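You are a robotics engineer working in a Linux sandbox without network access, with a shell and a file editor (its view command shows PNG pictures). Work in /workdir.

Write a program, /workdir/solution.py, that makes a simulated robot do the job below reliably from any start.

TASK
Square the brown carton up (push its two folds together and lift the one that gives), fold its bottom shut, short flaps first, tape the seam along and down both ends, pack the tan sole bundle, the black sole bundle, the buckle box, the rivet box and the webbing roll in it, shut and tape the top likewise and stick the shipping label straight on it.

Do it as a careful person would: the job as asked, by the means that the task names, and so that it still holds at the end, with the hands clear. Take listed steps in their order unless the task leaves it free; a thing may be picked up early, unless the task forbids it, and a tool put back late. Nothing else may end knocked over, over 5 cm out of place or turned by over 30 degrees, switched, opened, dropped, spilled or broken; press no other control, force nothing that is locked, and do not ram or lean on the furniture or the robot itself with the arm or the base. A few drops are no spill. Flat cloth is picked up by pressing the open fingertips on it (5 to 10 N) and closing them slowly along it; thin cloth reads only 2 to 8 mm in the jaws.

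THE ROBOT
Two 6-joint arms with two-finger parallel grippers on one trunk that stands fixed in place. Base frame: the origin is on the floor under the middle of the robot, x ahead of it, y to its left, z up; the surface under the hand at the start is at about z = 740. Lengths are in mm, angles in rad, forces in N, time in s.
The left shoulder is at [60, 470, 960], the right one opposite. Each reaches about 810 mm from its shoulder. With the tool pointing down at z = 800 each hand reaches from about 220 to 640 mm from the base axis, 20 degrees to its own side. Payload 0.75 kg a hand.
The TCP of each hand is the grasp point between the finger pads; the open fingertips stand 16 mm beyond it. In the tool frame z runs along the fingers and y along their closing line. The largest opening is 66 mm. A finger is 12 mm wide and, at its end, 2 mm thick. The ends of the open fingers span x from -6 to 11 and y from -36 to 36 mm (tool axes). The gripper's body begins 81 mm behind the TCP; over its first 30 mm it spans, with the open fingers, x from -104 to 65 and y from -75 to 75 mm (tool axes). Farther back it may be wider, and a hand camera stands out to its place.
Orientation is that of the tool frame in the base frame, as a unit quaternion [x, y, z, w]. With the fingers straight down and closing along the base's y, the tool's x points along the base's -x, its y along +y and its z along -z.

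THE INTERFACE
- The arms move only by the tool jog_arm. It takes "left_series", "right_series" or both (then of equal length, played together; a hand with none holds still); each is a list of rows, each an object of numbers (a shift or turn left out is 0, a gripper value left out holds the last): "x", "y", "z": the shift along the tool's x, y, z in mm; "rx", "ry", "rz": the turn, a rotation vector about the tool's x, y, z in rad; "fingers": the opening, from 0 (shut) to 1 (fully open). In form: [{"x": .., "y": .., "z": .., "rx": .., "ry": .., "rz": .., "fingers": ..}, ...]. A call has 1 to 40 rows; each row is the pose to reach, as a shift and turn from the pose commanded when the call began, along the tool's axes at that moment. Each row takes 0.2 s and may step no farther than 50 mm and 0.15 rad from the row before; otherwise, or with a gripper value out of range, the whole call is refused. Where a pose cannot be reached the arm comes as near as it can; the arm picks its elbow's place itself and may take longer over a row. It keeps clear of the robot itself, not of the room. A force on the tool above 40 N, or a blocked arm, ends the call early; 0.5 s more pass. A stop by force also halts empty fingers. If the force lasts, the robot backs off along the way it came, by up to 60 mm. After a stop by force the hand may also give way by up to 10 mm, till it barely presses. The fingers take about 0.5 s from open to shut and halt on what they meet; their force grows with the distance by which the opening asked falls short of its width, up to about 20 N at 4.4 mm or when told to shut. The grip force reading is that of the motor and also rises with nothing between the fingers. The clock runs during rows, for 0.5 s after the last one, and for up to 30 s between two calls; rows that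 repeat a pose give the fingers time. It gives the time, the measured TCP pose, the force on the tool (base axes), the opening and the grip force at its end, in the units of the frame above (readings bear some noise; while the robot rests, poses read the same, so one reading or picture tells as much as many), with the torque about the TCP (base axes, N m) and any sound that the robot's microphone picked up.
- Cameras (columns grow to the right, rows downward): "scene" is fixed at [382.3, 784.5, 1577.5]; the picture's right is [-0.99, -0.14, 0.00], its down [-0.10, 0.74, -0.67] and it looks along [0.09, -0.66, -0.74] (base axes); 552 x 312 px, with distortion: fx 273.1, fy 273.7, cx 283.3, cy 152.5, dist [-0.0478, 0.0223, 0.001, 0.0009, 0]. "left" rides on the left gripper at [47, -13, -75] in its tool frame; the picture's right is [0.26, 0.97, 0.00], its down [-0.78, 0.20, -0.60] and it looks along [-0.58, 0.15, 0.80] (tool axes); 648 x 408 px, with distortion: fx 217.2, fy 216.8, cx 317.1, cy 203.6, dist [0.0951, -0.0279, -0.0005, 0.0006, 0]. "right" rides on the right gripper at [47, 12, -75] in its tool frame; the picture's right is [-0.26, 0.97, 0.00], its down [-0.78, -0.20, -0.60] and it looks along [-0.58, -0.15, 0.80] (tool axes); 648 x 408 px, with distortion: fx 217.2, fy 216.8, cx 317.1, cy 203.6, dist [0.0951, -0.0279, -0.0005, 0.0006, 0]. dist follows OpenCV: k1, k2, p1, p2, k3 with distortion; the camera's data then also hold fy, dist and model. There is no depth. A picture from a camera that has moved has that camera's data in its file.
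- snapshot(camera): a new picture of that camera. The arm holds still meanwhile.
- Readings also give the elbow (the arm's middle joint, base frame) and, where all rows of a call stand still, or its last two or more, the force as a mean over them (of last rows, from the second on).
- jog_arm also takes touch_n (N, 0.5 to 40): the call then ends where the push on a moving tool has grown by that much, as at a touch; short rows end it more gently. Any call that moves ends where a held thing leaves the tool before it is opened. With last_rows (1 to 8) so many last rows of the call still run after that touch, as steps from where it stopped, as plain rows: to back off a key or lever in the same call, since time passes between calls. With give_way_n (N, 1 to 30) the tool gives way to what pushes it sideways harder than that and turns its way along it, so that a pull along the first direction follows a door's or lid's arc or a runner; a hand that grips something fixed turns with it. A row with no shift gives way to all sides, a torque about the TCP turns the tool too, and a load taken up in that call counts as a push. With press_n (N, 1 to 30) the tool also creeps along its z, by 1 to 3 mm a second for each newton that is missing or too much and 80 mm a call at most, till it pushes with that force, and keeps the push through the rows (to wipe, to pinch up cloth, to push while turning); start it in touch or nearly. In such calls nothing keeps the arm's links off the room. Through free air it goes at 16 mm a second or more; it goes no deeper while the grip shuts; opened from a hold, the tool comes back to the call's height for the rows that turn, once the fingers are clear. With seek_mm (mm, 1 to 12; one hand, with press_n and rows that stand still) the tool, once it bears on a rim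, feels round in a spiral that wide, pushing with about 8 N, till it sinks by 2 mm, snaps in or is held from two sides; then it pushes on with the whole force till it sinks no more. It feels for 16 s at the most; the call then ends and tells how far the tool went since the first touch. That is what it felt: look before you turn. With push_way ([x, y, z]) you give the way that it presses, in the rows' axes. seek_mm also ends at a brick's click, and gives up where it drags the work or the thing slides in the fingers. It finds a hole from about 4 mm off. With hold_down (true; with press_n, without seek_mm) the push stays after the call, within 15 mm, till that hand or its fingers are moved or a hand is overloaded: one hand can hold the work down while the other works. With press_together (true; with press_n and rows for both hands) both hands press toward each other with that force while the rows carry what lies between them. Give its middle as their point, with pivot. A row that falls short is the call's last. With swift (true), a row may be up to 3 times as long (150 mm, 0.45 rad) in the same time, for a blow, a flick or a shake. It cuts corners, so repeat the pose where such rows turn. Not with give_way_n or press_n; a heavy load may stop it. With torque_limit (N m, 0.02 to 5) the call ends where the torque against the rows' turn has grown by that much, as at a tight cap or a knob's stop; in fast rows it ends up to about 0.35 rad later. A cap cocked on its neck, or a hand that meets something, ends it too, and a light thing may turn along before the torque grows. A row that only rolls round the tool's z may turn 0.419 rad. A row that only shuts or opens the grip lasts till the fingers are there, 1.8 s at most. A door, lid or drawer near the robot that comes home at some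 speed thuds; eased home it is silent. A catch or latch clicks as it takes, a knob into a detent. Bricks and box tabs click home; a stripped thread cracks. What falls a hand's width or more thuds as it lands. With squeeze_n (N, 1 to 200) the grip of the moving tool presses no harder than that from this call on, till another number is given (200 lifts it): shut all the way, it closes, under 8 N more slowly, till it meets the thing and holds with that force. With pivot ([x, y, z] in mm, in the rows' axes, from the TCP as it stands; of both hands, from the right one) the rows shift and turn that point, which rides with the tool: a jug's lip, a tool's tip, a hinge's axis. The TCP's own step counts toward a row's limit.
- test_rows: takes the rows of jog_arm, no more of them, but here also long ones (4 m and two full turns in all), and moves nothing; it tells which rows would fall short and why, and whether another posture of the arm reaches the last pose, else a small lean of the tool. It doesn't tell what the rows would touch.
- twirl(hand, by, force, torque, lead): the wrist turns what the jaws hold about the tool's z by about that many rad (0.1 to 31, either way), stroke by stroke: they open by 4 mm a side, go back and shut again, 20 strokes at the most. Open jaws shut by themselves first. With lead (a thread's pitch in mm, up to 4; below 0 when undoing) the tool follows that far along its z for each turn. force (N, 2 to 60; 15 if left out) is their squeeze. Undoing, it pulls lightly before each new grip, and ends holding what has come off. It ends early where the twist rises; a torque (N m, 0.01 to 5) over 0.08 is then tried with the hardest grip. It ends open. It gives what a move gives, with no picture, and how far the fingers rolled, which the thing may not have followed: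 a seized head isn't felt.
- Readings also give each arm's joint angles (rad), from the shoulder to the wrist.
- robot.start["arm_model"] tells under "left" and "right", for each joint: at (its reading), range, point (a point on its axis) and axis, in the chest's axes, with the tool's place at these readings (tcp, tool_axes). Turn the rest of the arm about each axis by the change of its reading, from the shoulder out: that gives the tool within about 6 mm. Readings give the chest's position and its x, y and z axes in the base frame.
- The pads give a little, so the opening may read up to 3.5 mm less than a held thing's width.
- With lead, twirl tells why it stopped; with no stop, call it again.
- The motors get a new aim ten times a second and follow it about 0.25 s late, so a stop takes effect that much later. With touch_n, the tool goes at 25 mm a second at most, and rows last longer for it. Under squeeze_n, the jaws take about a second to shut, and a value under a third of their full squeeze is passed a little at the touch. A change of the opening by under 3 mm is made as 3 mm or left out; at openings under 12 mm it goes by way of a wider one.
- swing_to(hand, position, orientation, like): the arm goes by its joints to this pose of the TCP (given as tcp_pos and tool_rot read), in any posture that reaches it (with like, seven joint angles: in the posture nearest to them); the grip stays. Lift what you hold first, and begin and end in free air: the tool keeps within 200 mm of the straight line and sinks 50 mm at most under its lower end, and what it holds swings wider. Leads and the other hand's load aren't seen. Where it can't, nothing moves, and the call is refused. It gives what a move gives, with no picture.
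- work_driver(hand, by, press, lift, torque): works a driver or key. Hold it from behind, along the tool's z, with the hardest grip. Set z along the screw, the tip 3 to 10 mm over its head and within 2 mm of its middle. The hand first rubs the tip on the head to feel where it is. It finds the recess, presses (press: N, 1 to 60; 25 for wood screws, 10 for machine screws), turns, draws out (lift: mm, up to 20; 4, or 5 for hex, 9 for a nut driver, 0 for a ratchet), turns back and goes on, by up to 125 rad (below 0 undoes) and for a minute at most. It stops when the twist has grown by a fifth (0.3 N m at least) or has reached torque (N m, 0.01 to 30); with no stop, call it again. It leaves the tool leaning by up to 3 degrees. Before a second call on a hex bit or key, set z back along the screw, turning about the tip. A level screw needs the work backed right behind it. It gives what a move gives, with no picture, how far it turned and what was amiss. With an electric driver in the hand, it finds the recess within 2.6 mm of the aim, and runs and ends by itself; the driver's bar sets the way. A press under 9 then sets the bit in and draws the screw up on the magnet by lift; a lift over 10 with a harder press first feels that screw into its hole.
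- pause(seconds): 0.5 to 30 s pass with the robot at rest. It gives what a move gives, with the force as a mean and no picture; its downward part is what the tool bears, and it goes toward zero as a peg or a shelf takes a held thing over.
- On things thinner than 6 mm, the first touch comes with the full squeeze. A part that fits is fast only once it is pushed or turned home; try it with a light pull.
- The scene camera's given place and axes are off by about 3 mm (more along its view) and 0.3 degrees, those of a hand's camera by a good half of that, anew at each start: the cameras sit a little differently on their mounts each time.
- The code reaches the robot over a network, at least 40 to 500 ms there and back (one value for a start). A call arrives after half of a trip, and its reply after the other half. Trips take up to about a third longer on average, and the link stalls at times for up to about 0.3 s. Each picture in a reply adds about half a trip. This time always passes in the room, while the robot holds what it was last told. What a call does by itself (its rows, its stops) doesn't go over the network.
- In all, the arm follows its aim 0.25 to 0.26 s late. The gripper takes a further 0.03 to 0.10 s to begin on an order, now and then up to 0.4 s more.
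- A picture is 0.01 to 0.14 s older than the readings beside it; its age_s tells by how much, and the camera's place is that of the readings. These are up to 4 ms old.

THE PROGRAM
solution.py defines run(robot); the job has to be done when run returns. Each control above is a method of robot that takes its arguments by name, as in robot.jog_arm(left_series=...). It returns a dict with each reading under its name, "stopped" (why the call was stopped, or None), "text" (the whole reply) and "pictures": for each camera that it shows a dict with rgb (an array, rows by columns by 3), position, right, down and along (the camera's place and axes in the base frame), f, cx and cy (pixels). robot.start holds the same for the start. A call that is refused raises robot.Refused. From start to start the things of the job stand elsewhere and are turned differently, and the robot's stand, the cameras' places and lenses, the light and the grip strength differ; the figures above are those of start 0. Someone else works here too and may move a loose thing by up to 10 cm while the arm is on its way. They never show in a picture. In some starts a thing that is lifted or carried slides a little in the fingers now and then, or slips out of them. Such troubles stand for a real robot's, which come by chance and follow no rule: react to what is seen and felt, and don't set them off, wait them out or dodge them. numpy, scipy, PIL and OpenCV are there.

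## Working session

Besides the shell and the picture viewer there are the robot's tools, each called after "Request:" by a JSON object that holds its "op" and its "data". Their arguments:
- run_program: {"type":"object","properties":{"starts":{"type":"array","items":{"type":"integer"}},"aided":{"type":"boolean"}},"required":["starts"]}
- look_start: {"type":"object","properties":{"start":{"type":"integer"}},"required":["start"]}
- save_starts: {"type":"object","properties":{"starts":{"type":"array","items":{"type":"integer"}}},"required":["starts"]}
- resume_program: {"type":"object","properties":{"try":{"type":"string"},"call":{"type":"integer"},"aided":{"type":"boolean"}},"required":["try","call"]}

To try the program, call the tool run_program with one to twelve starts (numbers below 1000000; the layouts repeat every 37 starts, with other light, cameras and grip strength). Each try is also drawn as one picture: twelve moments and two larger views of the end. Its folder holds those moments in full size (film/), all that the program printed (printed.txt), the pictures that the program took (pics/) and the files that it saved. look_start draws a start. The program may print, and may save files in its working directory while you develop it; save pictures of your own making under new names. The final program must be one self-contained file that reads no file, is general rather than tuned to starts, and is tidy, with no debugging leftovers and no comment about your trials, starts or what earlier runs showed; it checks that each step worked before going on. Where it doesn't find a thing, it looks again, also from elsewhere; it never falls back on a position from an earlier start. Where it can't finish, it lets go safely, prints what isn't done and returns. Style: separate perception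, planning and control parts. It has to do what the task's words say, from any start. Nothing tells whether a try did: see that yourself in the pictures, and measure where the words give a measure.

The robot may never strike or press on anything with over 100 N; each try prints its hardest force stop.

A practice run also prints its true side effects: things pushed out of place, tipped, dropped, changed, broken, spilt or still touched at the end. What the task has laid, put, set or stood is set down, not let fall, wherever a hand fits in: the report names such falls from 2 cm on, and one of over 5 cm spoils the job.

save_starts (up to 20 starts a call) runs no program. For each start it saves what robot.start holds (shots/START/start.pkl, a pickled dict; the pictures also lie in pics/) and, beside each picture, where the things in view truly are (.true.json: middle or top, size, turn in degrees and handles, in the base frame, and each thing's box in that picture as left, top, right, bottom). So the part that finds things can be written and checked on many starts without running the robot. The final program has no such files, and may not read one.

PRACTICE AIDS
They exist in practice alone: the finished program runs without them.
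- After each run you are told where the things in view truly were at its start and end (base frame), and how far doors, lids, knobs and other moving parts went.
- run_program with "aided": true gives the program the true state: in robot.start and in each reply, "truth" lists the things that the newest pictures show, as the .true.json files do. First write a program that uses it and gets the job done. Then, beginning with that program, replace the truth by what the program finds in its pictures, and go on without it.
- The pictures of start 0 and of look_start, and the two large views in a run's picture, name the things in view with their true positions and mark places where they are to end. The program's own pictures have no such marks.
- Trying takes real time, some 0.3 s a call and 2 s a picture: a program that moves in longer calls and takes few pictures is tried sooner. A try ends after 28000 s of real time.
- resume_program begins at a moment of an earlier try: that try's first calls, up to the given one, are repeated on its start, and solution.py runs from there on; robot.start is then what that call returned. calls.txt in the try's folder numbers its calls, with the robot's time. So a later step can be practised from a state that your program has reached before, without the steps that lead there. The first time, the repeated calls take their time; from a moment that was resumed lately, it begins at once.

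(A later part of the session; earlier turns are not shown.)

View /workdir/v/a.png

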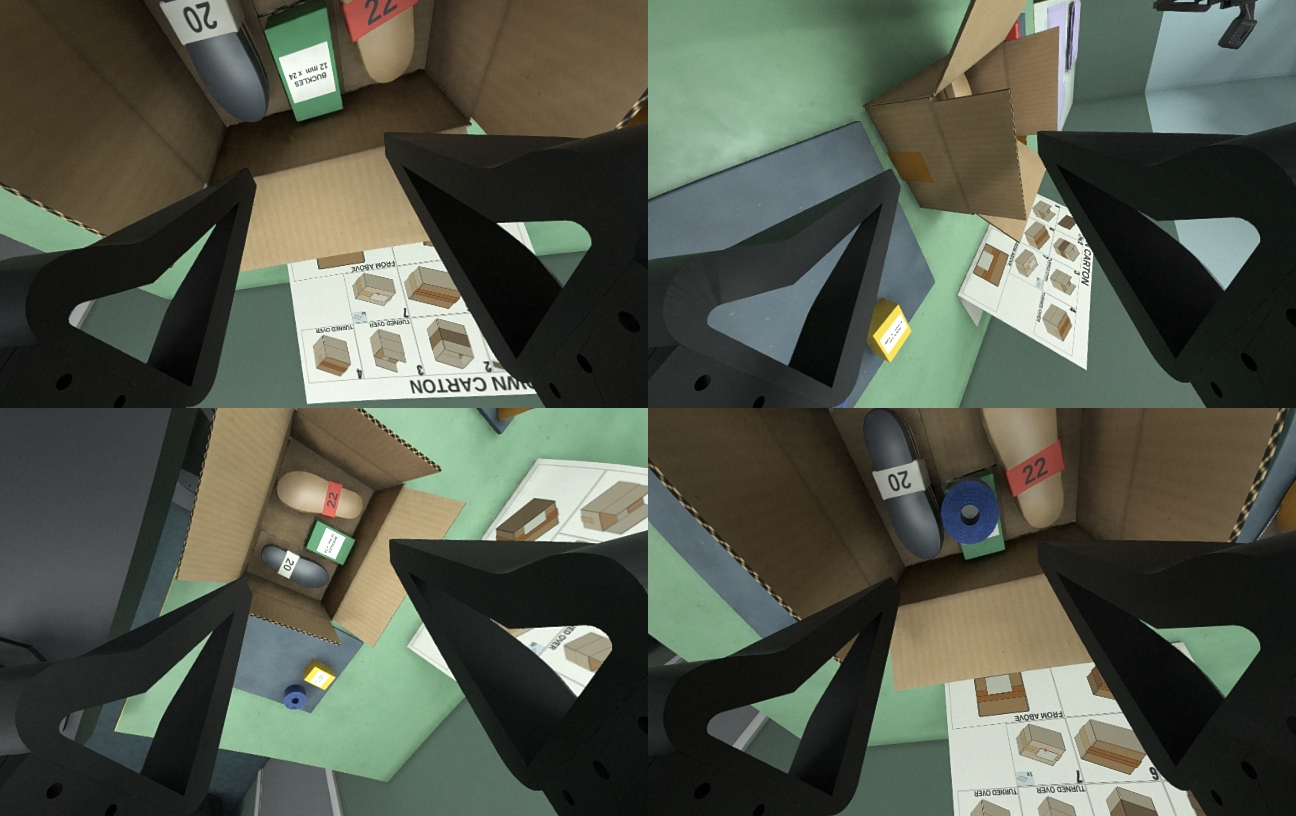

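```bash
cd /workdir && sed -n 1,330p src/percept.py
```

```text
# ======================================================================
# Perception: box models fitted to outlines in the pictures
# ======================================================================

TABLE_Z = 740.0
TABLE_COLOUR = vec(134, 172, 139)
CELL = 5.0
GRID = np.dstack(np.meshgrid(np.arange(100, 900, CELL), np.arange(-760, 760, CELL), indexing='ij'))
WORK_AREA = (np.abs(GRID[..., 0] - 490) < 240) & (np.abs(GRID[..., 1]) < 620)
CUBE = np.array([[x, y, z] for x in (0, 1) for y in (0, 1) for z in (0, 1)], float)
CUBE_EDGES = [(a, b) for a in range(8) for b in range(a) if np.abs(CUBE[a] - CUBE[b]).sum() == 1]


def block(T, low, high):
    """The eight corners of a box that spans from low to high in the frame T."""
    return place(T, np.asarray(low) + CUBE * (np.asarray(high) - np.asarray(low)))


def disc(T, radius):
    """Points round a circle in the xy plane of the frame T."""
    angles = np.arange(0, 360, 18)
    return place(T, radius * np.column_stack([cos(angles), sin(angles), 0 * angles]))


def edges_of(solids):
    """The edges of some boxes and discs, as pairs of indices into their joined corners."""
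    firsts = np.cumsum([0] + [len(solid) for solid in solids])
    return np.array([(first + a, first + b) for first, solid in zip(firsts, solids)
                     for a, b in (CUBE_EDGES if len(solid) == 8 else zip(range(len(solid)), np.roll(range(len(solid)), 1)))])


def thinned(points, cell):
    return points[np.unique(np.round(points / cell), axis=0, return_index=True)[1]]


def ramp(value, low, high):
    return np.clip((value - low) / (high - low), 0, 1)


def finger_solids(T, width):
    """The two fingers of a gripper at the tool pose T."""
    solids = []
    for sign in (1, -1):
        section = [(-6, 11, 0, 2, TIP), (-16, 22, 0, 24, -42), (-16, 30, 0, 28, -62), (-16, 30, 0, 28, -72)]
        solids.append(place(T, [(x, sign * (width / 2 + y), z)
                                for x0, x1, y0, y1, z in section for x in (x0, x1) for y in (y0, y1)]))
    return solids


def hand_solids(T, width):
    """Fingers, rail, both cameras and motor housing."""
    return finger_solids(T, width) + [block(T, (-25, -76, -112), (25, 76, -80)), block(T, (25, -35, -125), (66, 35, -72)),
                                      block(T, (-105, -30, -152), (-25, 30, -92)), block(T, (-32, -38, -205), (32, 38, -112))]


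def limb_solids(side, q):
    upper, fore, wrist, _ = chain(side, q)
    return [block(upper, (-75, -50, -60), (45, 50, UPPER_ARM + 35)), block(fore, (-32, -48, -35), (32, 48, FOREARM + 30)),
            block(shift(*shoulder(side)), (-100, -100, -130), (100, 100, 0))]


class View:
    """A picture, its camera, and how strongly each pixel shows each colour."""

    def __init__(self, picture, balance=None):
        self.pose = frame(np.column_stack([picture[k] for k in ('right', 'down', 'along')]), picture['position'])
        self.lens = np.array([[picture['f'], 0, picture['cx']], [0, picture['fy'], picture['cy']], [0, 0, 1]])
        self.dist = np.array(picture['dist'], float)
        self.rgb = picture['rgb'].astype(np.float32)
        self.shape = self.rgb.shape[:2]
        self.hidden = np.zeros(self.shape, np.uint8)
        self.balance = self.table_balance() if balance is None else balance
        self.rgb *= self.balance.astype(np.float32)
        soft = np.log(cv2.GaussianBlur(self.rgb, (0, 0), 0.7) + 6)
        self.r, self.b, self.light = soft[..., 0] - soft[..., 1], soft[..., 2] - soft[..., 1], soft[..., 1]
        self.maps = {}

    def table_balance(self):
        """Channel gains that give the green table top its usual colour."""
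        colours = self.from_above(self.rgb)[0][WORK_AREA]
        red, green, blue = colours.T
        table = (green > 1.1 * red) & (green > 1.08 * blue) & (green < 1.5 * red) & (green > 60)
        return TABLE_COLOUR / np.median(colours[table], axis=0) if table.sum() > 200 else np.ones(3)

    def colour(self, name):
        if name not in self.maps:
            shown = COLOURS[name](self.r, self.b, self.light).astype(np.float32)
            self.maps[name] = filled(shown) if name in ('green', 'yellow') else shown
        return self.maps[name]

    def project(self, points, pose=None):
        """Pixels of points, and which of them lie within the lens's field."""
        local = place(inv(self.pose if pose is None else pose), points)
        x, y = (local[:, :2] / np.maximum(local[:, 2:], 1.0)).T
        radius = np.hypot(x, y)
        ahead = (local[:, 2] > 5) & (radius < 1.85)
        r2 = np.minimum(radius, 1.85) ** 2
        k1, k2, p1, p2, k3 = self.dist
        gain = 1 + r2 * (k1 + r2 * (k2 + r2 * k3))
        u = x * gain + ahead * (2 * p1 * x * y + p2 * (r2 + 2 * x * x))
        v = y * gain + ahead * (p1 * (r2 + 2 * y * y) + 2 * p2 * x * y)
        return np.column_stack([u, v]) * self.lens.diagonal()[:2] + self.lens[:2, 2], ahead

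    def rays(self, pixels):
        flat = cv2.undistortPointsIter(np.array(pixels, float).reshape(-1, 1, 2), self.lens, self.dist, None, None,
                                       (cv2.TERM_CRITERIA_COUNT, 25, 0))[:, 0]
        return np.column_stack([flat, np.ones(len(flat))]) @ self.pose[:3, :3].T

    def at_height(self, pixels, z):
        rays = self.rays(pixels)
        return self.pose[:3, 3] + rays * ((z - self.pose[2, 3]) / np.minimum(rays[:, 2], -1e-3))[:, None]

    def sample(self, image, pixels, outside=0):
        """Interpolated image values at a two-dimensional array of pixels."""
        pixels = np.clip(pixels, -50, 2000).astype(np.float32)
        return cv2.remap(image, pixels[..., 0], pixels[..., 1], cv2.INTER_LINEAR, borderValue=outside)

    def from_above(self, image, z=TABLE_Z, grid=GRID):
        """An image resampled on a level grid, and where that grid is seen."""
        pixels, ahead = self.project(np.dstack([grid, np.full(grid.shape[:2], z)]).reshape(-1, 3))
        pixels = np.where(ahead[:, None], pixels, -50).reshape(grid.shape)
        return self.sample(image, pixels), self.sample(self.hidden, pixels, 1) == 0

    def paint(self, image, solid, value):
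        """Fill the outline of a convex solid."""
        pairs = CUBE_EDGES if len(solid) == 8 else [(a, b) for a in range(len(solid)) for b in range(a)]
        a, b = solid[np.array(pairs).T]
        points = (a + (b - a) * np.linspace(0, 1, 7)[:, None, None]).reshape(-1, 3)
        points = points[place(inv(self.pose), points)[:, 2] > 5]
        if len(points) > 2:
            pixels = np.clip(self.project(points)[0], -3000, 3000)
            cv2.fillConvexPoly(image, cv2.convexHull(np.round(pixels * 8).astype(np.int32)), value, shift=3)

    def hide(self, solids, margin=3):
        mask = np.zeros(self.shape, np.uint8)
        for solid in solids:
            self.paint(mask, solid, 1)
        self.hidden = self.hidden | cv2.dilate(mask, np.ones((2 * margin + 1,) * 2, np.uint8))

    def without(self, solids):
        """The same view with some more solids blanked."""
        view = copy(self)
        view.hide(solids)
        return view

    def outline(self, solids, spacing=7.0):
        """Points on the joint outline of some boxes and discs, as weights of their corners, with outward normals."""
        corners, ends = np.concatenate(solids), edges_of(solids)
        pixels = np.clip(self.project(corners)[0], -200, 900)
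        counts = np.clip(np.linalg.norm(pixels[ends[:, 0]] - pixels[ends[:, 1]], axis=1) / spacing + 0.6, 0, 40).astype(int)
        pairs = np.repeat(ends, counts, axis=0)
        if not len(pairs):
            return pairs, np.zeros(0), np.zeros((0, 2))
        share = np.concatenate([(np.arange(n) + 0.5) / n for n in counts if n])
        (here, ahead), (on, _) = (self.project(along_edges(corners, pairs, share + d)) for d in (0, 0.002))
        normal = (on - here)[:, ::-1] * [1, -1]
        normal /= np.linalg.norm(normal, axis=1, keepdims=True) + 1e-9
        covered = np.zeros(self.shape, np.uint8)
        for solid in solids:
            self.paint(covered, solid, 255)
        sides = self.sample(covered, here[:, None] + normal[:, None] * vec(-2, 2)[:, None]).astype(float)
        normal *= np.sign(sides[:, 0] - sides[:, 1])[:, None]
        keep = (ahead & (np.abs(sides[:, 0] - sides[:, 1]) > 200)
                & (self.sample(self.hidden, here[:, None], 1)[:, 0] == 0))
        outermost = keep.copy()
        for k in np.flatnonzero(keep):
            gap = (here[keep] - here[k])
            outward = gap @ normal[k]
            beside = np.abs(gap @ (normal[k, ::-1] * [1, -1])) < spacing
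            outermost[k] = not np.any(beside & (outward > 0.05) & (outward < 4) & (normal[keep] @ normal[k] > 0.99)
                                      & np.any(pairs[keep] != pairs[k], axis=1))
        return pairs[outermost], share[outermost], normal[outermost]

    def find_steps(self, colour, pixels, normal, reach):
        """Where the colour ends along each normal, and whether that step is clear."""
        side = max(3, min(int(reach) // 2, 8))
        steps = np.arange(-reach - side, reach + side + 1)
        line = pixels[:, None] + normal[:, None] * steps[:, None]
        seen = self.sample(self.hidden, line, 1) == 0
        level = np.cumsum(np.pad((self.sample(self.colour(colour), line) - 0.5) * seen, ((0, 0), (1, 0))), axis=1)
        cut = np.arange(side, len(steps) - side + 1)
        contrast = (2 * level[:, cut] - level[:, cut - side] - level[:, cut + side]) / side
        best = (contrast - 0.25 * ((steps[cut] - 0.5) / reach) ** 2).argmax(axis=1)
        rough = pixels + normal * (steps[cut][best] - 0.5)[:, None]
        strip = self.sample(self.rgb, rough[:, None] + normal[:, None] * np.arange(-3, 3.1, 0.5)[:, None])
        inner, outer = strip[:, :2].mean(axis=1), strip[:, -2:].mean(axis=1)
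        step = inner - outer
        mix = np.einsum('nkc,nc->nk', strip[:, 2:-2] - outer[:, None], step) / ((step ** 2).sum(axis=1)[:, None] + 1)
        fine = np.clip((np.clip(mix, -0.2, 1.2) - 0.5).sum(axis=1) * 0.5, -1.5, 1.5)
        return rough + normal * fine[:, None], contrast[np.arange(len(best)), best] > 0.6


COLOURS = {
    'card': lambda r, b, light: ramp(r - b, 0.16, 0.3) * ramp(r, -0.06, 0.03) * ramp(r, 0.55, 0.42),
    'board': lambda r, b, light: 1 - ramp(np.minimum(-r, -b), 0.04, 0.13),
    'table': lambda r, b, light: ramp(np.minimum(-r, -b), 0.04, 0.13),
    'red': lambda r, b, light: ramp(r, 0.26, 0.4) * ramp(r + b, 0.0, 0.15),
    'orange': lambda r, b, light: ramp(b, -0.42, -0.58) * ramp(r, 0.12, 0.22),
    'green': lambda r, b, light: ramp(r, -0.34, -0.44) * ramp(b, -0.1, -0.2),
    'yellow': lambda r, b, light: ramp(b, -0.4, -0.55) * ramp(r, 0.26, 0.18) * ramp(r, -0.25, -0.15),
    'blue': lambda r, b, light: ramp(b, 0.14, 0.28),
    'white': lambda r, b, light: ramp(light, 4.95, 5.25) * ramp(np.abs(r) + np.abs(b), 0.22, 0.14),
}


def filled(shown):
    """A box's colour with the hole closed that its sticker leaves."""
    grown, hulls = cv2.dilate((shown > 0.4).astype(np.uint8), np.ones((5, 5))), np.zeros(shown.shape, np.uint8)
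    for contour in cv2.findContours(grown, cv2.RETR_EXTERNAL, cv2.CHAIN_APPROX_SIMPLE)[0]:
        cv2.fillConvexPoly(hulls, cv2.convexHull(contour), 1)
    return np.maximum(shown, cv2.erode(hulls, np.ones((7, 7))))


def along_edges(corners, pairs, share):
    return corners[pairs[:, 0]] + (corners[pairs[:, 1]] - corners[pairs[:, 0]]) * share[:, None]


def fit(views, model, guess, spread, reaches, cameras=None):
    """Adjust parameters until the model's outlines lie on the colour steps in the views.

    `model(p)` lists (colour, boxes); `cameras(p)`, if given, lists the views' poses.  The parameters are
    expected within `spread` of zero.  Returns them and, for each view and part, how many outline points were looked at and how many agree."""
    p = np.array(guess, float)
    for reach in reaches:
        parts, marks = model(p), []
        for v, view in enumerate(views):
            view.pose = cameras(p)[v] if cameras else view.pose
            for k, (colour, solids) in enumerate(parts):
                pairs, share, normal = view.outline(solids)
                if len(pairs):
                    pixels = view.project(along_edges(np.concatenate(solids), pairs, share))[0]
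                    found, clear = view.find_steps(colour, pixels, normal, reach)
                    marks.append((v, k, len(pairs), pairs[clear], share[clear], normal[clear], found[clear]))

        def misses(p):
            corners = [np.concatenate(solids) for _, solids in model(p)]
            poses = cameras(p) if cameras else [None] * len(views)
            return [((views[v].project(along_edges(corners[k], pairs, share), poses[v])[0] - found) * normal).sum(axis=1)
                    for v, k, _, pairs, share, normal, found in marks] + [np.zeros(0)]

        for _ in range(2):
            miss = np.concatenate(misses(p))
            slopes = np.column_stack([(np.concatenate(misses(p + d)) - miss) * 100 for d in np.diag(spread) / 100])
            move, scale = np.zeros(len(p)), max(0.7, reach / 6)
            for _ in range(8):
                weight = 0.2 / (1 + ((miss + slopes @ move) / scale) ** 2) ** 2 / scale ** 2
                move = -np.linalg.solve(slopes.T @ (slopes * weight[:, None]) + np.eye(len(p)),
                                        slopes.T @ (weight * miss) + p / spread)
            p = p + move * spread
    tally = np.zeros((len(views), len(parts), 2))
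    for (v, k, count, *_), miss in zip(marks, misses(p)):
        tally[v, k] = count, (np.abs(miss) < 2).sum()
    for v, view in enumerate(views):
        view.pose = cameras(p)[v] if cameras else view.pose
    return p, tally


# The carton's frame: origin under the middle of its front wall's outside; x from the bottom to the top
# opening, y along that wall towards the fold it shares with the left wall, z into the tube.
CARD, LENGTH, WIDTH, HEIGHT, FLAP = 3.5, 220.0, 160.0, 101.0, 80.0
WALLS, LONG, SHORT = ('front', 'left', 'back', 'right'), ('front', 'back'), ('right', 'left')


def wall_frames(shear):
    """For each wall a frame on the middle of its inner face (y along it, z into the tube) and its span."""
    side = vec(0, -WIDTH * cos(shear), WIDTH * sin(shear))
    return {'front': (shift(z=CARD), LENGTH),
            'left': (shift(*(side / 2 + vec(0, LENGTH / 2, CARD))) @ rx(180 - shear), WIDTH),
            'back': (shift(*(side + vec(0, 0, CARD))) @ rx(180), LENGTH),
            'right': (shift(*(side / 2 + vec(0, -LENGTH / 2, CARD))) @ rx(-shear), WIDTH)}


def carton_plates(shear, flaps=None):
    """Walls and flaps by name; shear is 90 for a square tube, a flap's angle is 90 when it is shut."""
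    plates = {}
    for name, (T, span) in wall_frames(shear).items():
        half = HEIGHT / 2 - (CARD if span == WIDTH else 0)
        plates[name] = block(T, (-half, -span / 2, -CARD), (half, span / 2, 0))
        for end in ('bottom', 'top'):
            hinge = crease(shear, end, name) @ ry((flaps or {}).get((end, name), 0.0))
            plates[end, name] = block(hinge, (-CARD / 2, 2 - span / 2, 0), (CARD / 2, span / 2 - 2, FLAP))
    return plates


def crease(shear, end, name):
    """A frame on the middle of a flap's crease: x towards the inside of the carton, z along the upright flap."""
    T, span = wall_frames(shear)[name]
    sign = -1 if end == 'bottom' else 1
    half = HEIGHT / 2 - (CARD if span == WIDTH else 0)
    return T @ shift(sign * half, 0, -CARD / 2) @ frame(np.column_stack([(0, 0, 1), (0, -sign, 0), (sign, 0, 0)]), 0)


def level(x, y, yaw, z=TABLE_Z):
    return shift(x, y, z) @ rz(yaw)


def evidence(views, colour, z=TABLE_Z, grid=GRID):
    """On a level grid: towards 1 where the views show the colour, towards -1 where not, 0 where unseen."""
    votes, count = np.zeros(grid.shape[:2]), np.zeros(grid.shape[:2])
    for view in views:
        value, seen = view.from_above(view.colour(colour), z, grid)
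        votes += (2 * value - 1) * seen
        count += seen
    return (votes / (count + 0.3)).astype(np.float32)


def within(middle, size, grid=GRID):
    """The grid cells inside a rectangle."""
    local = (grid - middle[:2]) @ rz(middle[2])[:2, :2]
    return np.all(np.abs(local) < np.asarray(size) / 2, axis=-1)


def best_rectangle(votes, size, allowed=True, rim=20.0, yaws=range(-90, 90, 4), grid=GRID):
    """The place (x, y, yaw) where a rectangle is best filled and its rim is not, and a score up to 1."""
    cell = grid[1, 0, 0] - grid[0, 0, 0]
    half = np.array(size) / 2
    span = np.ceil((np.linalg.norm(half) + rim) / cell)
    x, y = np.mgrid[-span:span + 1, -span:span + 1] * cell
    best = (-1.0, None)
    for yaw in yaws:
        beyond = np.maximum(np.abs(x * cos(yaw) + y * sin(yaw)) - half[0], np.abs(y * cos(yaw) - x * sin(yaw)) - half[1])
        inside, outside = beyond < 0, (beyond >= 0) & (beyond < rim)
        kernel = (inside / inside.sum() - outside / outside.sum()).astype(np.float32) / 2
        score = np.where(allowed, cv2.filter2D(votes, -1, kernel, borderType=cv2.BORDER_CONSTANT), -1)
        at = np.unravel_index(score.argmax(), score.shape)
        best = max(best, (float(score[at]), np.r_[grid[at], yaw]), key=lambda found: found[0])
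    return best[1], best[0]
```

```bash
cd /workdir && sed -n 330,726p src/percept.py; cat vlib.py
```

```text
FLAT = carton_plates(2.0)
FLAT_SIZE = (HEIGHT + 2 * FLAP, LENGTH + WIDTH)
BOARD_SIZES = {'right': (300.0, 240.0), 'left': (340.0, 280.0)}


def board_solid(side, T, heights=(0, 9)):
    half = np.array(BOARD_SIZES[side]) / 2
    return block(T, (*-half, heights[0]), (*half, heights[1]))


def slot_depth(views, T):
    """How dark the slots between the upper flaps are, if the flat carton's middle has this pose."""
    depths = []
    for sign in (1, -1):
        x, y = np.meshgrid(sign * np.arange(62, 120, 4.0), np.arange(16, 45, 1.0), indexing='ij')
        grid = place(T, np.dstack([x, y, 0 * x]))[..., :2]
        for view in views:
            light, seen = view.from_above(view.light, TABLE_Z + 12, grid)
            if seen.all():
                profile = light.mean(axis=0)
                depths.append(np.median(profile) - profile[8:-8].min())
    return np.mean(depths) if depths else 0.0


def right_way_round(views, T):
    """The pose of the flat carton's middle, turned so that the bottom flaps are towards its -x."""
    return max((T, T @ rz(180)), key=lambda way: slot_depth(views, way))


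def search_flat(views):
    """The rough pose of the flat carton's middle."""
    middle, score = best_rectangle(evidence(views, 'card', TABLE_Z + 10), FLAT_SIZE, WORK_AREA)
    if score < 0.45:
        raise Trouble('the flat carton is not to be seen')
    return right_way_round(views, level(*middle))


def search_board(views, side, votes, allowed):
    """The pose of a board; as it is nearly square, its outline is fitted both ways round."""
    def fitted(yaws):
        T = level(*best_rectangle(votes, BOARD_SIZES[side], allowed, yaws=yaws)[0])
        change, tally = fit(views, lambda change: looks_of(side, moved_by(T, change)), np.zeros(3), vec(20, 20, 6), (16, 10, 6))
        return tally[..., 1].sum(), moved_by(T, change)

    return max(map(fitted, (range(-44, 45, 4), range(48, 135, 4))), key=lambda found: found[0])[1]


def search_table(views):
    """Rough poses of the flat carton, the boards to either side of it and the table's near edge."""
    flat, table = search_flat(views), evidence(views, 'table')
    table[within(np.r_[flat[:2, 3], heading(flat)], np.add(FLAT_SIZE, 16))] = 1
    found = {side: search_board(views, side, -table, WORK_AREA & (SIDE[side] * (GRID[..., 1] - flat[1, 3]) > 150)) for side in SIDE}
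    rise = np.convolve(table[:, np.abs(GRID[0, :, 1]) < 550].mean(axis=1), vec(1, 1, 1, -1, -1, -1), 'same')
    return {**found, 'flat': flat, 'edge': level(GRID[5 + rise[5:60].argmax(), 0, 0], 0, 0)}


GOODS = {'tan sole bundle': (142, 54, 38), 'black sole bundle': (129, 49, 38), 'buckle box': (75, 48, 36),
         'rivet box': (60, 42, 32), 'webbing roll': (54, 54, 25)}
BOARD_Z, GUN_Z, LABEL_Z = 749.0, 778.0, 824.0
LABEL_SIZE = (114.0, 76.0)
BELONGS = {'left': ['gun', 'label'], 'right': list(GOODS)}

# What marks each thing out: colour, middle, size on the table and height.  A sole's band lies towards its heel.
MARKS = {'buckle box': ('green', (0, 0), (75, 48), 36), 'rivet box': ('yellow', (0, 0), (60, 42), 32),
         'webbing roll': ('blue', (0, 0), (54, 54), 25), 'tan sole bundle': ('red', (-17, 0), (22, 47), 38),
         'black sole bundle': ('white', (-15, 0), (22, 43), 38)}


def boxes_of(name, T):
    """Boxes round one of the goods, the label or the gun.

    The frame of the first two lies under their middle, x along their length.  The gun's lies in the middle of its
    roller, x towards its nose, y towards the roll, z along the axles."""
    if name == 'gun':
        return [block(T, (-160, 27, -29), (-54, 95, 29)), block(T, (-141, 8, -29), (-73, 114, 29)),
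                block(T, (-54, -14, -29), (12, 45, 29)), block(T, (-296, 21, -17), (-160, 45, 17))]
    length, width, height = (*LABEL_SIZE, 0.1) if name == 'label' else GOODS[name]
    return [block(T, (-length / 2, -width / 2, 0), (length / 2, width / 2, height))]


def looks_of(name, T):
    """The coloured parts of a thing."""
    if name in BOARD_SIZES:
        return [('board', [board_solid(name, T)])]
    if name == 'flat':
        return [('board', [place(T @ shift(y=WIDTH / 2), plate) for plate in FLAT.values()])]
    if name == 'edge':
        return [('table', [block(T, (0, -500, -0.1), (12, 500, 0))])]
    if name == 'gun':
        return [('red', [disc(T @ shift(-107, 60, 25), 35.7)]), ('red', [block(T, (-293, 23, -16.5), (-166, 43, 16.5))])]
    if name == 'label':
        return [('white', boxes_of(name, T))]
    colour, middle, (length, width), height = MARKS[name]
    if length == width:
        return [(colour, [disc(T @ shift(z=z), width / 2) for z in (2, height)])]
    return [(colour, [block(T @ shift(*middle), (-length / 2, -width / 2, 1), (length / 2, width / 2, height))])]


def moved_by(T, change):
    """A pose shifted and turned on the table."""
    return shift(*change[:2]) @ T @ rz(change[2])


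def patch(middle, half, cell):
    return np.dstack(np.meshgrid(*[np.arange(m - half, m + half, cell) for m in middle[:2]], indexing='ij'))


def end_contrast(views, name, T):
    """How much of an edge the pictures show round both ends of a sole."""
    length, width, height = GOODS[name]
    angles = np.arange(-60, 61, 15)
    way = np.column_stack([cos(angles), sin(angles), 0 * angles])
    way = np.concatenate([way, -way])
    rim = way * (0.4 * width) + np.sign(way[:, :1]) * vec(length / 2 - 0.4 * width, 0, 0) + vec(0, 0, height)
    found = []
    for view in views:
        pixels = view.project(place(T, rim[:, None] + way[:, None] * np.arange(-6, 7, 2.0)[:, None]).reshape(-1, 3))[0]
        pixels = pixels.reshape(len(rim), -1, 2)
        strips = np.dstack([view.sample(image, pixels) for image in (view.light, 4 * view.r, 2 * view.b)])
        steps = np.linalg.norm(strips[:, 2:] - strips[:, :-2], axis=2).max(axis=1)
        found += list(np.minimum(steps, 0.3)[~view.sample(view.hidden, pixels, 1).any(axis=1)])
    return np.mean(found) if found else 0.0


def search_goods(views, names, middle, taken):
    """Rough poses of those of the named goods that show within reach of a place, leaving out the `taken` boxes."""
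    grid, found = patch(middle, 290, 2.5), {}
    free = np.ones(grid.shape[:2], bool)
    for box in taken:
        free &= ~within(np.r_[box[:, :2].mean(axis=0), 0], np.ptp(box[:, :2], axis=0), grid)
    for name, (colour, offset, size, height) in MARKS.items():
        if name in names:
            votes = evidence(views, colour, BOARD_Z + height, grid)
            spot, score = best_rectangle(votes, size, free, 10, range(-90, 90, 6) if size[0] != size[1] else (0,), grid)
            if score > 0.3:
                ways = [level(*spot, BOARD_Z) @ rz(turn) @ shift(*np.negative(offset)) for turn in (0, 180)]
                found[name] = max(ways, key=lambda T: end_contrast(views, name, T)) if any(offset) else ways[0]
                free &= ~within(spot, np.add(size, 24), grid)
    return found


def search_gun(views, middle):
    """The gun's rough pose, from its round hub and its long handle, or None."""
    grid = patch(middle, 330, 4.0)
    hub, score = best_rectangle(evidence(views, 'red', GUN_Z + 25, grid), (62, 62), True, 14, (0, 30, 60), grid)
    votes = evidence(views, 'red', GUN_Z + 14, grid)

    def handle(yaw):
        T = level(*hub[:2], yaw, GUN_Z) @ shift(107, -60)
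        return votes[within(np.r_[place(T, (-230, 33, 0))[:2], yaw], (120, 20), grid)].mean(), T

    filled, T = max((handle(yaw) for yaw in range(-180, 180, 3)), key=lambda found: found[0])
    return T if min(score, filled) > 0.2 else None


def search_label(views, board):
    """The label's rough pose on its feeder, x pointing away from the robot, or None."""
    middle = np.r_[board[:2, 3], heading(board)]
    grid = patch(middle, 220, 4.0)
    votes = cv2.morphologyEx(evidence(views, 'white', LABEL_Z, grid), cv2.MORPH_CLOSE, np.ones((7, 7)))
    spot, score = best_rectangle(votes, LABEL_SIZE, within(middle, BOARD_SIZES['left'], grid), 12, range(-90, 90, 3), grid)
    return level(*spot, LABEL_Z) if score > 0.3 else None


def refine(views, name, T, reaches=(10, 6, 3, 3)):
    """The pose of one of the goods, the gun or the label near a guess, or None if it is not there."""
    change, tally = fit(views, lambda change: looks_of(name, moved_by(T, change)), np.zeros(3), vec(8, 8, 6), reaches)
    looked, agreed = tally.sum(axis=(0, 1))
    return moved_by(T, change) if agreed >= max(6, 0.3 * looked) else None


def gun_in_hand(views, T):
    """The pose of the held gun, which may have slid or twisted between the fingers, or None if it is not near T."""
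    def slid(p):
        return T @ shift(p[0] - 175, 0, p[1]) @ ry(p[2]) @ shift(175)

    def model(p):
        roll = [block(slid(p) @ shift(-107, 60) @ rz(turn), (-53.5, -9.4, -24), (53.5, 9.4, 24)) for turn in range(0, 180, 20)]
        return [('orange', roll), looks_of('gun', slid(p))[1]]

    p, tally = fit(views, model, np.zeros(3), vec(5, 3, 5), (16, 10, 6, 3, 3))
    looked, agreed = tally.sum(axis=(0, 1))
    return slid(p) if agreed >= max(10, 0.35 * looked) else None


def search_things(views, names, bench, middle):
    """The poses of those of the named things that show within reach of a place."""
    views = [view.without(bench.carton.solids()) for view in views]
    found = search_goods(views, names, middle, bench.things(*names))
    if 'gun' in names:
        found['gun'] = search_gun(views, middle)
    if 'label' in names:
        found['label'] = search_label(views, bench.boards['left'])
    found = {name: refine(views, name, bench.grounded(name, T)) for name, T in found.items() if T is not None}
    return {name: T for name, T in found.items() if T is not None}


class Eyes:
    """Makes views out of pictures, allowing for the errors of the arms and the cameras.

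    Each camera's errors begin with its mount's shift and turn; a hand's go on with its arm's joints and stand."""

    HAND_SPREAD = vec(1.6, 1.6, 1.6, 0.2, 0.2, 0.2, 0.8, 0.45, 0.4, 2.5, 1.4, 3.5, 4.0, 4.0, 2.5, 0.25, 0.25)
    SPREADS = {'left': HAND_SPREAD, 'right': HAND_SPREAD, 'scene': vec(3.0, 3.0, 5.0, 0.35, 0.35, 0.35)}
    JOINTS, ROLL, STAND = slice(6, 12), 11, slice(12, 17)

    def __init__(self, arms):
        self.arms = arms
        self.errors = {camera: 0 * spread for camera, spread in self.SPREADS.items()}
        self.balances = {}

    def view(self, camera, picture):
        view = View(picture, self.balances.get(camera))
        view.camera, view.mount = camera, view.pose
        if camera in SIDE:
            arm = self.arms[camera]
            hand = forward(camera, arm.q, stand(camera))
            view.hide(finger_solids(hand, arm.width))
            view.joints, view.mount = arm.q.copy(), inv(hand) @ view.pose
        view.pose = self.true_pose(view, self.errors[camera])
        for side, arm in self.arms.items():
            if side != camera:
                view.hide(hand_solids(arm.pose, arm.width) + limb_solids(side, arm.q + arm.offset))
        return view

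    def true_pose(self, view, error):
        mount = view.mount @ nudge(np.r_[error[:3], np.radians(error[3:6])])
        if view.camera not in SIDE:
            return mount
        return forward(view.camera, view.joints + np.radians(error[self.JOINTS]), stand(view.camera, error[self.STAND])) @ mount

    def find_rolls(self, views):
        """Find the roll error of each wrist that makes all views agree best about where the table shows."""
        def votes(view):
            view.pose = self.true_pose(view, self.errors[view.camera])
            return evidence([view], 'table')[WORK_AREA]

        fixed = 2 * sum(votes(view) for view in views if view.camera == 'scene')
        for side in SIDE:
            def agreement(roll):
                self.errors[side][self.ROLL] = roll
                own = [votes(view) for view in views if view.camera == side]
                return np.sum((fixed + sum(own)) ** 2 - sum(v ** 2 for v in own))
            agreement(max(np.arange(-12, 12.1, 1.5), key=agreement))

    def calibrate(self, views, things, reaches):
        """Fit the errors together with the poses of some things; returns those poses."""
        ends = np.cumsum([len(spread) for spread in self.SPREADS.values()])

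        def errors(p):
            return dict(zip(self.SPREADS, np.split(p, ends)))

        def poses(p):
            return {name: moved_by(T, change) for (name, T), change in zip(things.items(), p[ends[-1]:].reshape(-1, 3))}

        p, tally = fit(views, lambda p: [part for name, T in poses(p).items() for part in looks_of(name, T)],
                       np.r_[np.concatenate(list(self.errors.values())), np.zeros(3 * len(things))],
                       np.r_[np.concatenate(list(self.SPREADS.values())), [20, 20, 6] * len(things)], reaches,
                       lambda p: [self.true_pose(view, errors(p)[view.camera]) for view in views])
        for side in SIDE:
            looked, agreed = tally[[view.camera == side for view in views]].sum(axis=(0, 1))
            if agreed < max(120, 0.35 * looked):
                raise Trouble(f'the {side} camera does not agree with the other ones')
        self.errors = errors(p)
        for camera in self.errors:
            self.balances[camera] = np.median([view.balance for view in views if view.camera == camera], axis=0)
        return poses(p)


def tube_middle(shear):
    return vec(0, -WIDTH / 2 * cos(shear), CARD + WIDTH / 2 * sin(shear))


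class Carton:
    """The carton standing on the table, on its open lower flaps or on its shut ones.

    The yaw is the heading of its long walls towards the left end; `flaps` are the angles of the upper flaps."""

    def __init__(self, x, y, yaw, shear=90.0, legs=True, flaps=None):
        self.x, self.y, self.yaw, self.shear, self.legs = x, y, yaw, shear, legs
        self.flaps = {**dict.fromkeys(WALLS, 0.0), **(flaps or {})}
        self.rim = level(x, y, yaw, TABLE_Z + HEIGHT + (FLAP if legs else CARD / 2))
        self.frame = self.rim @ shift(z=-HEIGHT / 2) @ rz(-90) @ ry(90) @ shift(*-tube_middle(shear))

    @property
    def middle(self):
        return place(self.frame, tube_middle(self.shear))

    def near(self, other, distance, turn):
        return np.linalg.norm((self.middle - other.middle)[:2]) < distance and abs(wrap(self.yaw - other.yaw)) < turn

    def changed(self, flaps=None, **others):
        now = {name: getattr(self, name) for name in ('x', 'y', 'yaw', 'shear', 'legs')}
        return type(self)(**{**now, **others}, flaps={**self.flaps, **(flaps or {})})

    def placed(self, x, y, yaw):
        """The same carton with its middle at another place."""
        swung = self.changed(x=0, y=0, yaw=yaw)
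        return swung.changed(x=x - swung.middle[0], y=y - swung.middle[1])

    def crease(self, name):
        return self.frame @ crease(self.shear, 'bottom', name)

    def solids(self, without=()):
        """Walls, flaps and floor, but for the named upper flaps."""
        angles = {('bottom', name): angle for name, angle in self.flaps.items()}
        floor = [block(self.rim, (-LENGTH / 2, -WIDTH / 2, -HEIGHT), (LENGTH / 2, WIDTH / 2, 1 - HEIGHT))] * (not self.legs)
        return floor + [place(self.frame, plate) for key, plate in carton_plates(self.shear, angles).items()
                        if not (key[0] == 'bottom' and key[1] in without or key[0] == 'top' and not self.legs)]


class Tube(Carton):
    """The carton lying on its front wall, flat or opened; x, y and yaw are those of that wall."""

    def __init__(self, *place_and_shape, **named):
        super().__init__(*place_and_shape, **named)
        self.frame = level(self.x, self.y, self.yaw)


def silhouette(view, solids):
    mask = np.zeros(view.shape, np.uint8)
    for solid in solids:
        view.paint(mask, solid, 1)
    return (mask > 0) & (view.hidden == 0)


def search_carton(views, carton):
    """The carton moved to where its corners and edges best keep within the card colour of all views."""
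    corners = np.concatenate(carton.changed(x=0, y=0, yaw=0).solids())
    points = thinned(np.concatenate([along_edges(corners, pairs, np.full(len(pairs), share))
                                     for pairs in [edges_of(np.split(corners, len(corners) // 8))] for share in (0, 0.5, 1)]), 25.0)
    points += (points.mean(axis=0) - points) * 0.04
    shifts = patch((0, 0), 144, 12.0).reshape(-1, 2)

    def best(turn):
        spots = place(level(carton.x, carton.y, carton.yaw + turn, 0), points) + np.pad(shifts, ((0, 0), (0, 1)))[:, None]
        score = -np.linalg.norm(shifts, axis=1) / 2000 - abs(turn) / 1500
        for view in views:
            pixels, ahead = view.project(spots.reshape(-1, 3))
            pixels = np.where(ahead[:, None], pixels, -50).reshape(len(shifts), -1, 2)
            score += np.where(view.sample(view.hidden, pixels, 1) > 0, 0.7, view.sample(view.colour('card'), pixels)).mean(axis=1)
        return score.max(), turn, *shifts[score.argmax()]

    _, turn, dx, dy = max(best(turn) for turn in range(-88, 89, 8))
    return carton.changed(x=carton.x + dx, y=carton.y + dy, yaw=carton.yaw + turn)


def card_area(views, solids):
    """The area within the outlines of some solids that shows card, less the area that does not, in square mm."""
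    middle = np.mean(solids, axis=(0, 1))
    return sum((2 * view.colour('card')[silhouette(view, solids)] - 1).sum()
               * (np.linalg.norm(view.pose[:3, 3] - middle) / view.lens[0, 0]) ** 2 for view in views)


def search_shape(views, carton):
    """The lying tube's shear, or the standing carton's flap angles, that fill the card colour best."""
    if isinstance(carton, Tube):
        return max((carton.changed(shear=shear) for shear in (carton.shear, 2, *range(10, 131, 10))),
                   key=lambda tube: card_area(views, tube.solids()) - 40 * abs(tube.shear - carton.shear))
    for name, expected in carton.flaps.items():
        carton = max((carton.changed({name: angle}) for angle in (expected, *range(-60, 91, 10))),
                     key=lambda bent: card_area(views, bent.solids()) - 40 * abs(bent.flaps[name] - expected))
    return carton


def fit_carton(views, carton, reaches):
    """The carton fitted to the views from a near guess, and the share of its outline that agrees."""
    def shaped(p):
        return carton.changed({name: carton.flaps[name] + change for name, change in zip(WALLS, p[4:])},
                              x=carton.x + p[0], y=carton.y + p[1], yaw=carton.yaw + p[2], shear=carton.shear + p[3])

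    spread = vec(15, 15, 8, 0.1 if carton.shear < 5 else 6, *[0.1 if isinstance(carton, Tube) else 6] * 4)
    p, tally = fit(views, lambda p: [('card', shaped(p).solids())], np.zeros(8), spread, reaches)
    looked, agreed = tally.sum(axis=(0, 1))
    return shaped(p), agreed / (looked + 10)


def find_carton(views, expected):
    """Where and how the carton stands, and how well that agrees with the views."""
    def guesses():
        yield expected
        others = [expected.changed(dict.fromkeys(LONG, angle)) for angle in (50.0, 0.0)] + [expected.changed(shear=62.0)]
        for shape in [expected] + others * (not isinstance(expected, Tube)):
            found = search_carton(views, shape)
            yield from (found.changed(yaw=found.yaw + turn) for turn in (0, 7, -7))

    best = (expected, 0.0)
    for guess in guesses():
        shaped = search_shape(views, fit_carton(views, guess, (16, 10, 6))[0])
        best = max(best, fit_carton(views, shaped, (10, 6, 4, 3)), key=lambda found: found[1])
        if best[1] > 0.73:
            break
    return best


import pickle,numpy as np,cv2,sys,glob,types
for f in ('kin','percept','plan','control','job','dev'): exec(compile(open(f'/workdir/src/{f}.py').read(),f'/workdir/src/{f}.py','exec'))
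spy=types.SimpleNamespace(now={},truth={},shear=2.0,n=0,t=0)
def load(run):
    """pictures of a run with the readings before them"""
    lg=pickle.load(open(f'/workdir/runs/{run}/log.pkl','rb')); out=[]; last=None; truth={}
    for e in lg:
        r=e['reply']; now={t['name']:t for t in r.get('truth',[])}; truth=dict(truth,**now)
        if 'left_joint angles' in r: last=r
        for c,p in r['cams'].items():
            out.append(dict(n=e['n'],cam=c,meta=p,file=f'/workdir/runs/{run}/p{e["n"]:03d}_{c}.png',reading=last,truth=truth,now=now,state=e.get('state'),tag=e.get('tag')))
    return out
def rig_of(s):
    r=Rig(types.SimpleNamespace(start=s['reading']))
    if s['state']: restore(r,s['state'])
    r.take(s['reading']); spy.now,spy.truth=s['now'],s['truth']; return r
def pic(s): return dict(s['meta'],rgb=cv2.imread(s['file'])[:,:,::-1])
def view_of(s,things=False):
    r=rig_of(s); v=r.eyes.view(s['cam'],pic(s))
    if things: v.hide(r.bench.things(*r.bench.packed)+[place(a.pose,b) for a in r.arms.values() for b in a.load])
    return v
def draw(v,parts,scale=1,wire=False):
    im=np.clip(v.rgb,0,255).astype(np.uint8)[:,:,::-1].copy(); im[v.hidden>0]=im[v.hidden>0]//2+np.uint8([40,0,0])
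    im=cv2.resize(im,None,fx=scale,fy=scale,interpolation=cv2.INTER_CUBIC)
    for c,solids in parts:
        if wire:
            pairs=edges_of(solids); share=np.tile(np.linspace(0,1,25),len(pairs)); pairs=np.repeat(pairs,25,0)
        else: pairs,share,normal=v.outline(solids)
        if not len(pairs): continue
        px,ok=v.project(along_edges(np.concatenate(solids),pairs,share))
        for u in px[ok]: cv2.circle(im,tuple(np.round((u+.5)*scale-.5).astype(int).tolist()),0 if wire else 1,(255,0,255),-1)
    return im
def tile(ims,cols,path):
    H=max(i.shape[0] for i in ims);W=max(i.shape[1] for i in ims); M=np.zeros(((len(ims)+cols-1)//cols*H,cols*W,3),np.uint8)
    for k,i in enumerate(ims): M[k//cols*H:k//cols*H+i.shape[0],k%cols*W:k%cols*W+i.shape[1]]=i
    cv2.imwrite(path,M)
def grey(a): return cv2.cvtColor(np.clip(128+127*a,0,255).astype(np.uint8),cv2.COLOR_GRAY2BGR)
def face(v,F,x0,x1,y0,y1,px=3,step=20):
    """picture rectified on the xy plane of frame F (x right, y up)"""
    Y,X=np.meshgrid(np.arange(y1,y0,-1/px),np.arange(x0,x1,1/px),indexing='ij')
    p,ok=v.project(place(F,np.dstack([X,Y,0*X]).reshape(-1,3))); p=np.where(ok[:,None],p,-50).reshape(*X.shape,2)
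    im=np.clip(v.sample(v.rgb,p),0,255).astype(np.uint8)[:,:,::-1].copy()
    for y in range(int(np.ceil(y0/step)*step),int(y1),step):
        r=int((y1-y)*px); cv2.putText(im,str(y),(0,r+4),0,.35,(0,255,255),1)
        for x in range(int(np.ceil(x0/step)*step),int(x1),step): cv2.circle(im,(int((x-x0)*px),r),1,(0,255,255),-1)
    for x in range(int(np.ceil(x0/step)*step),int(x1),step): cv2.putText(im,str(x),(int((x-x0)*px)-10,10),0,.35,(0,255,255),1)
    return im
```

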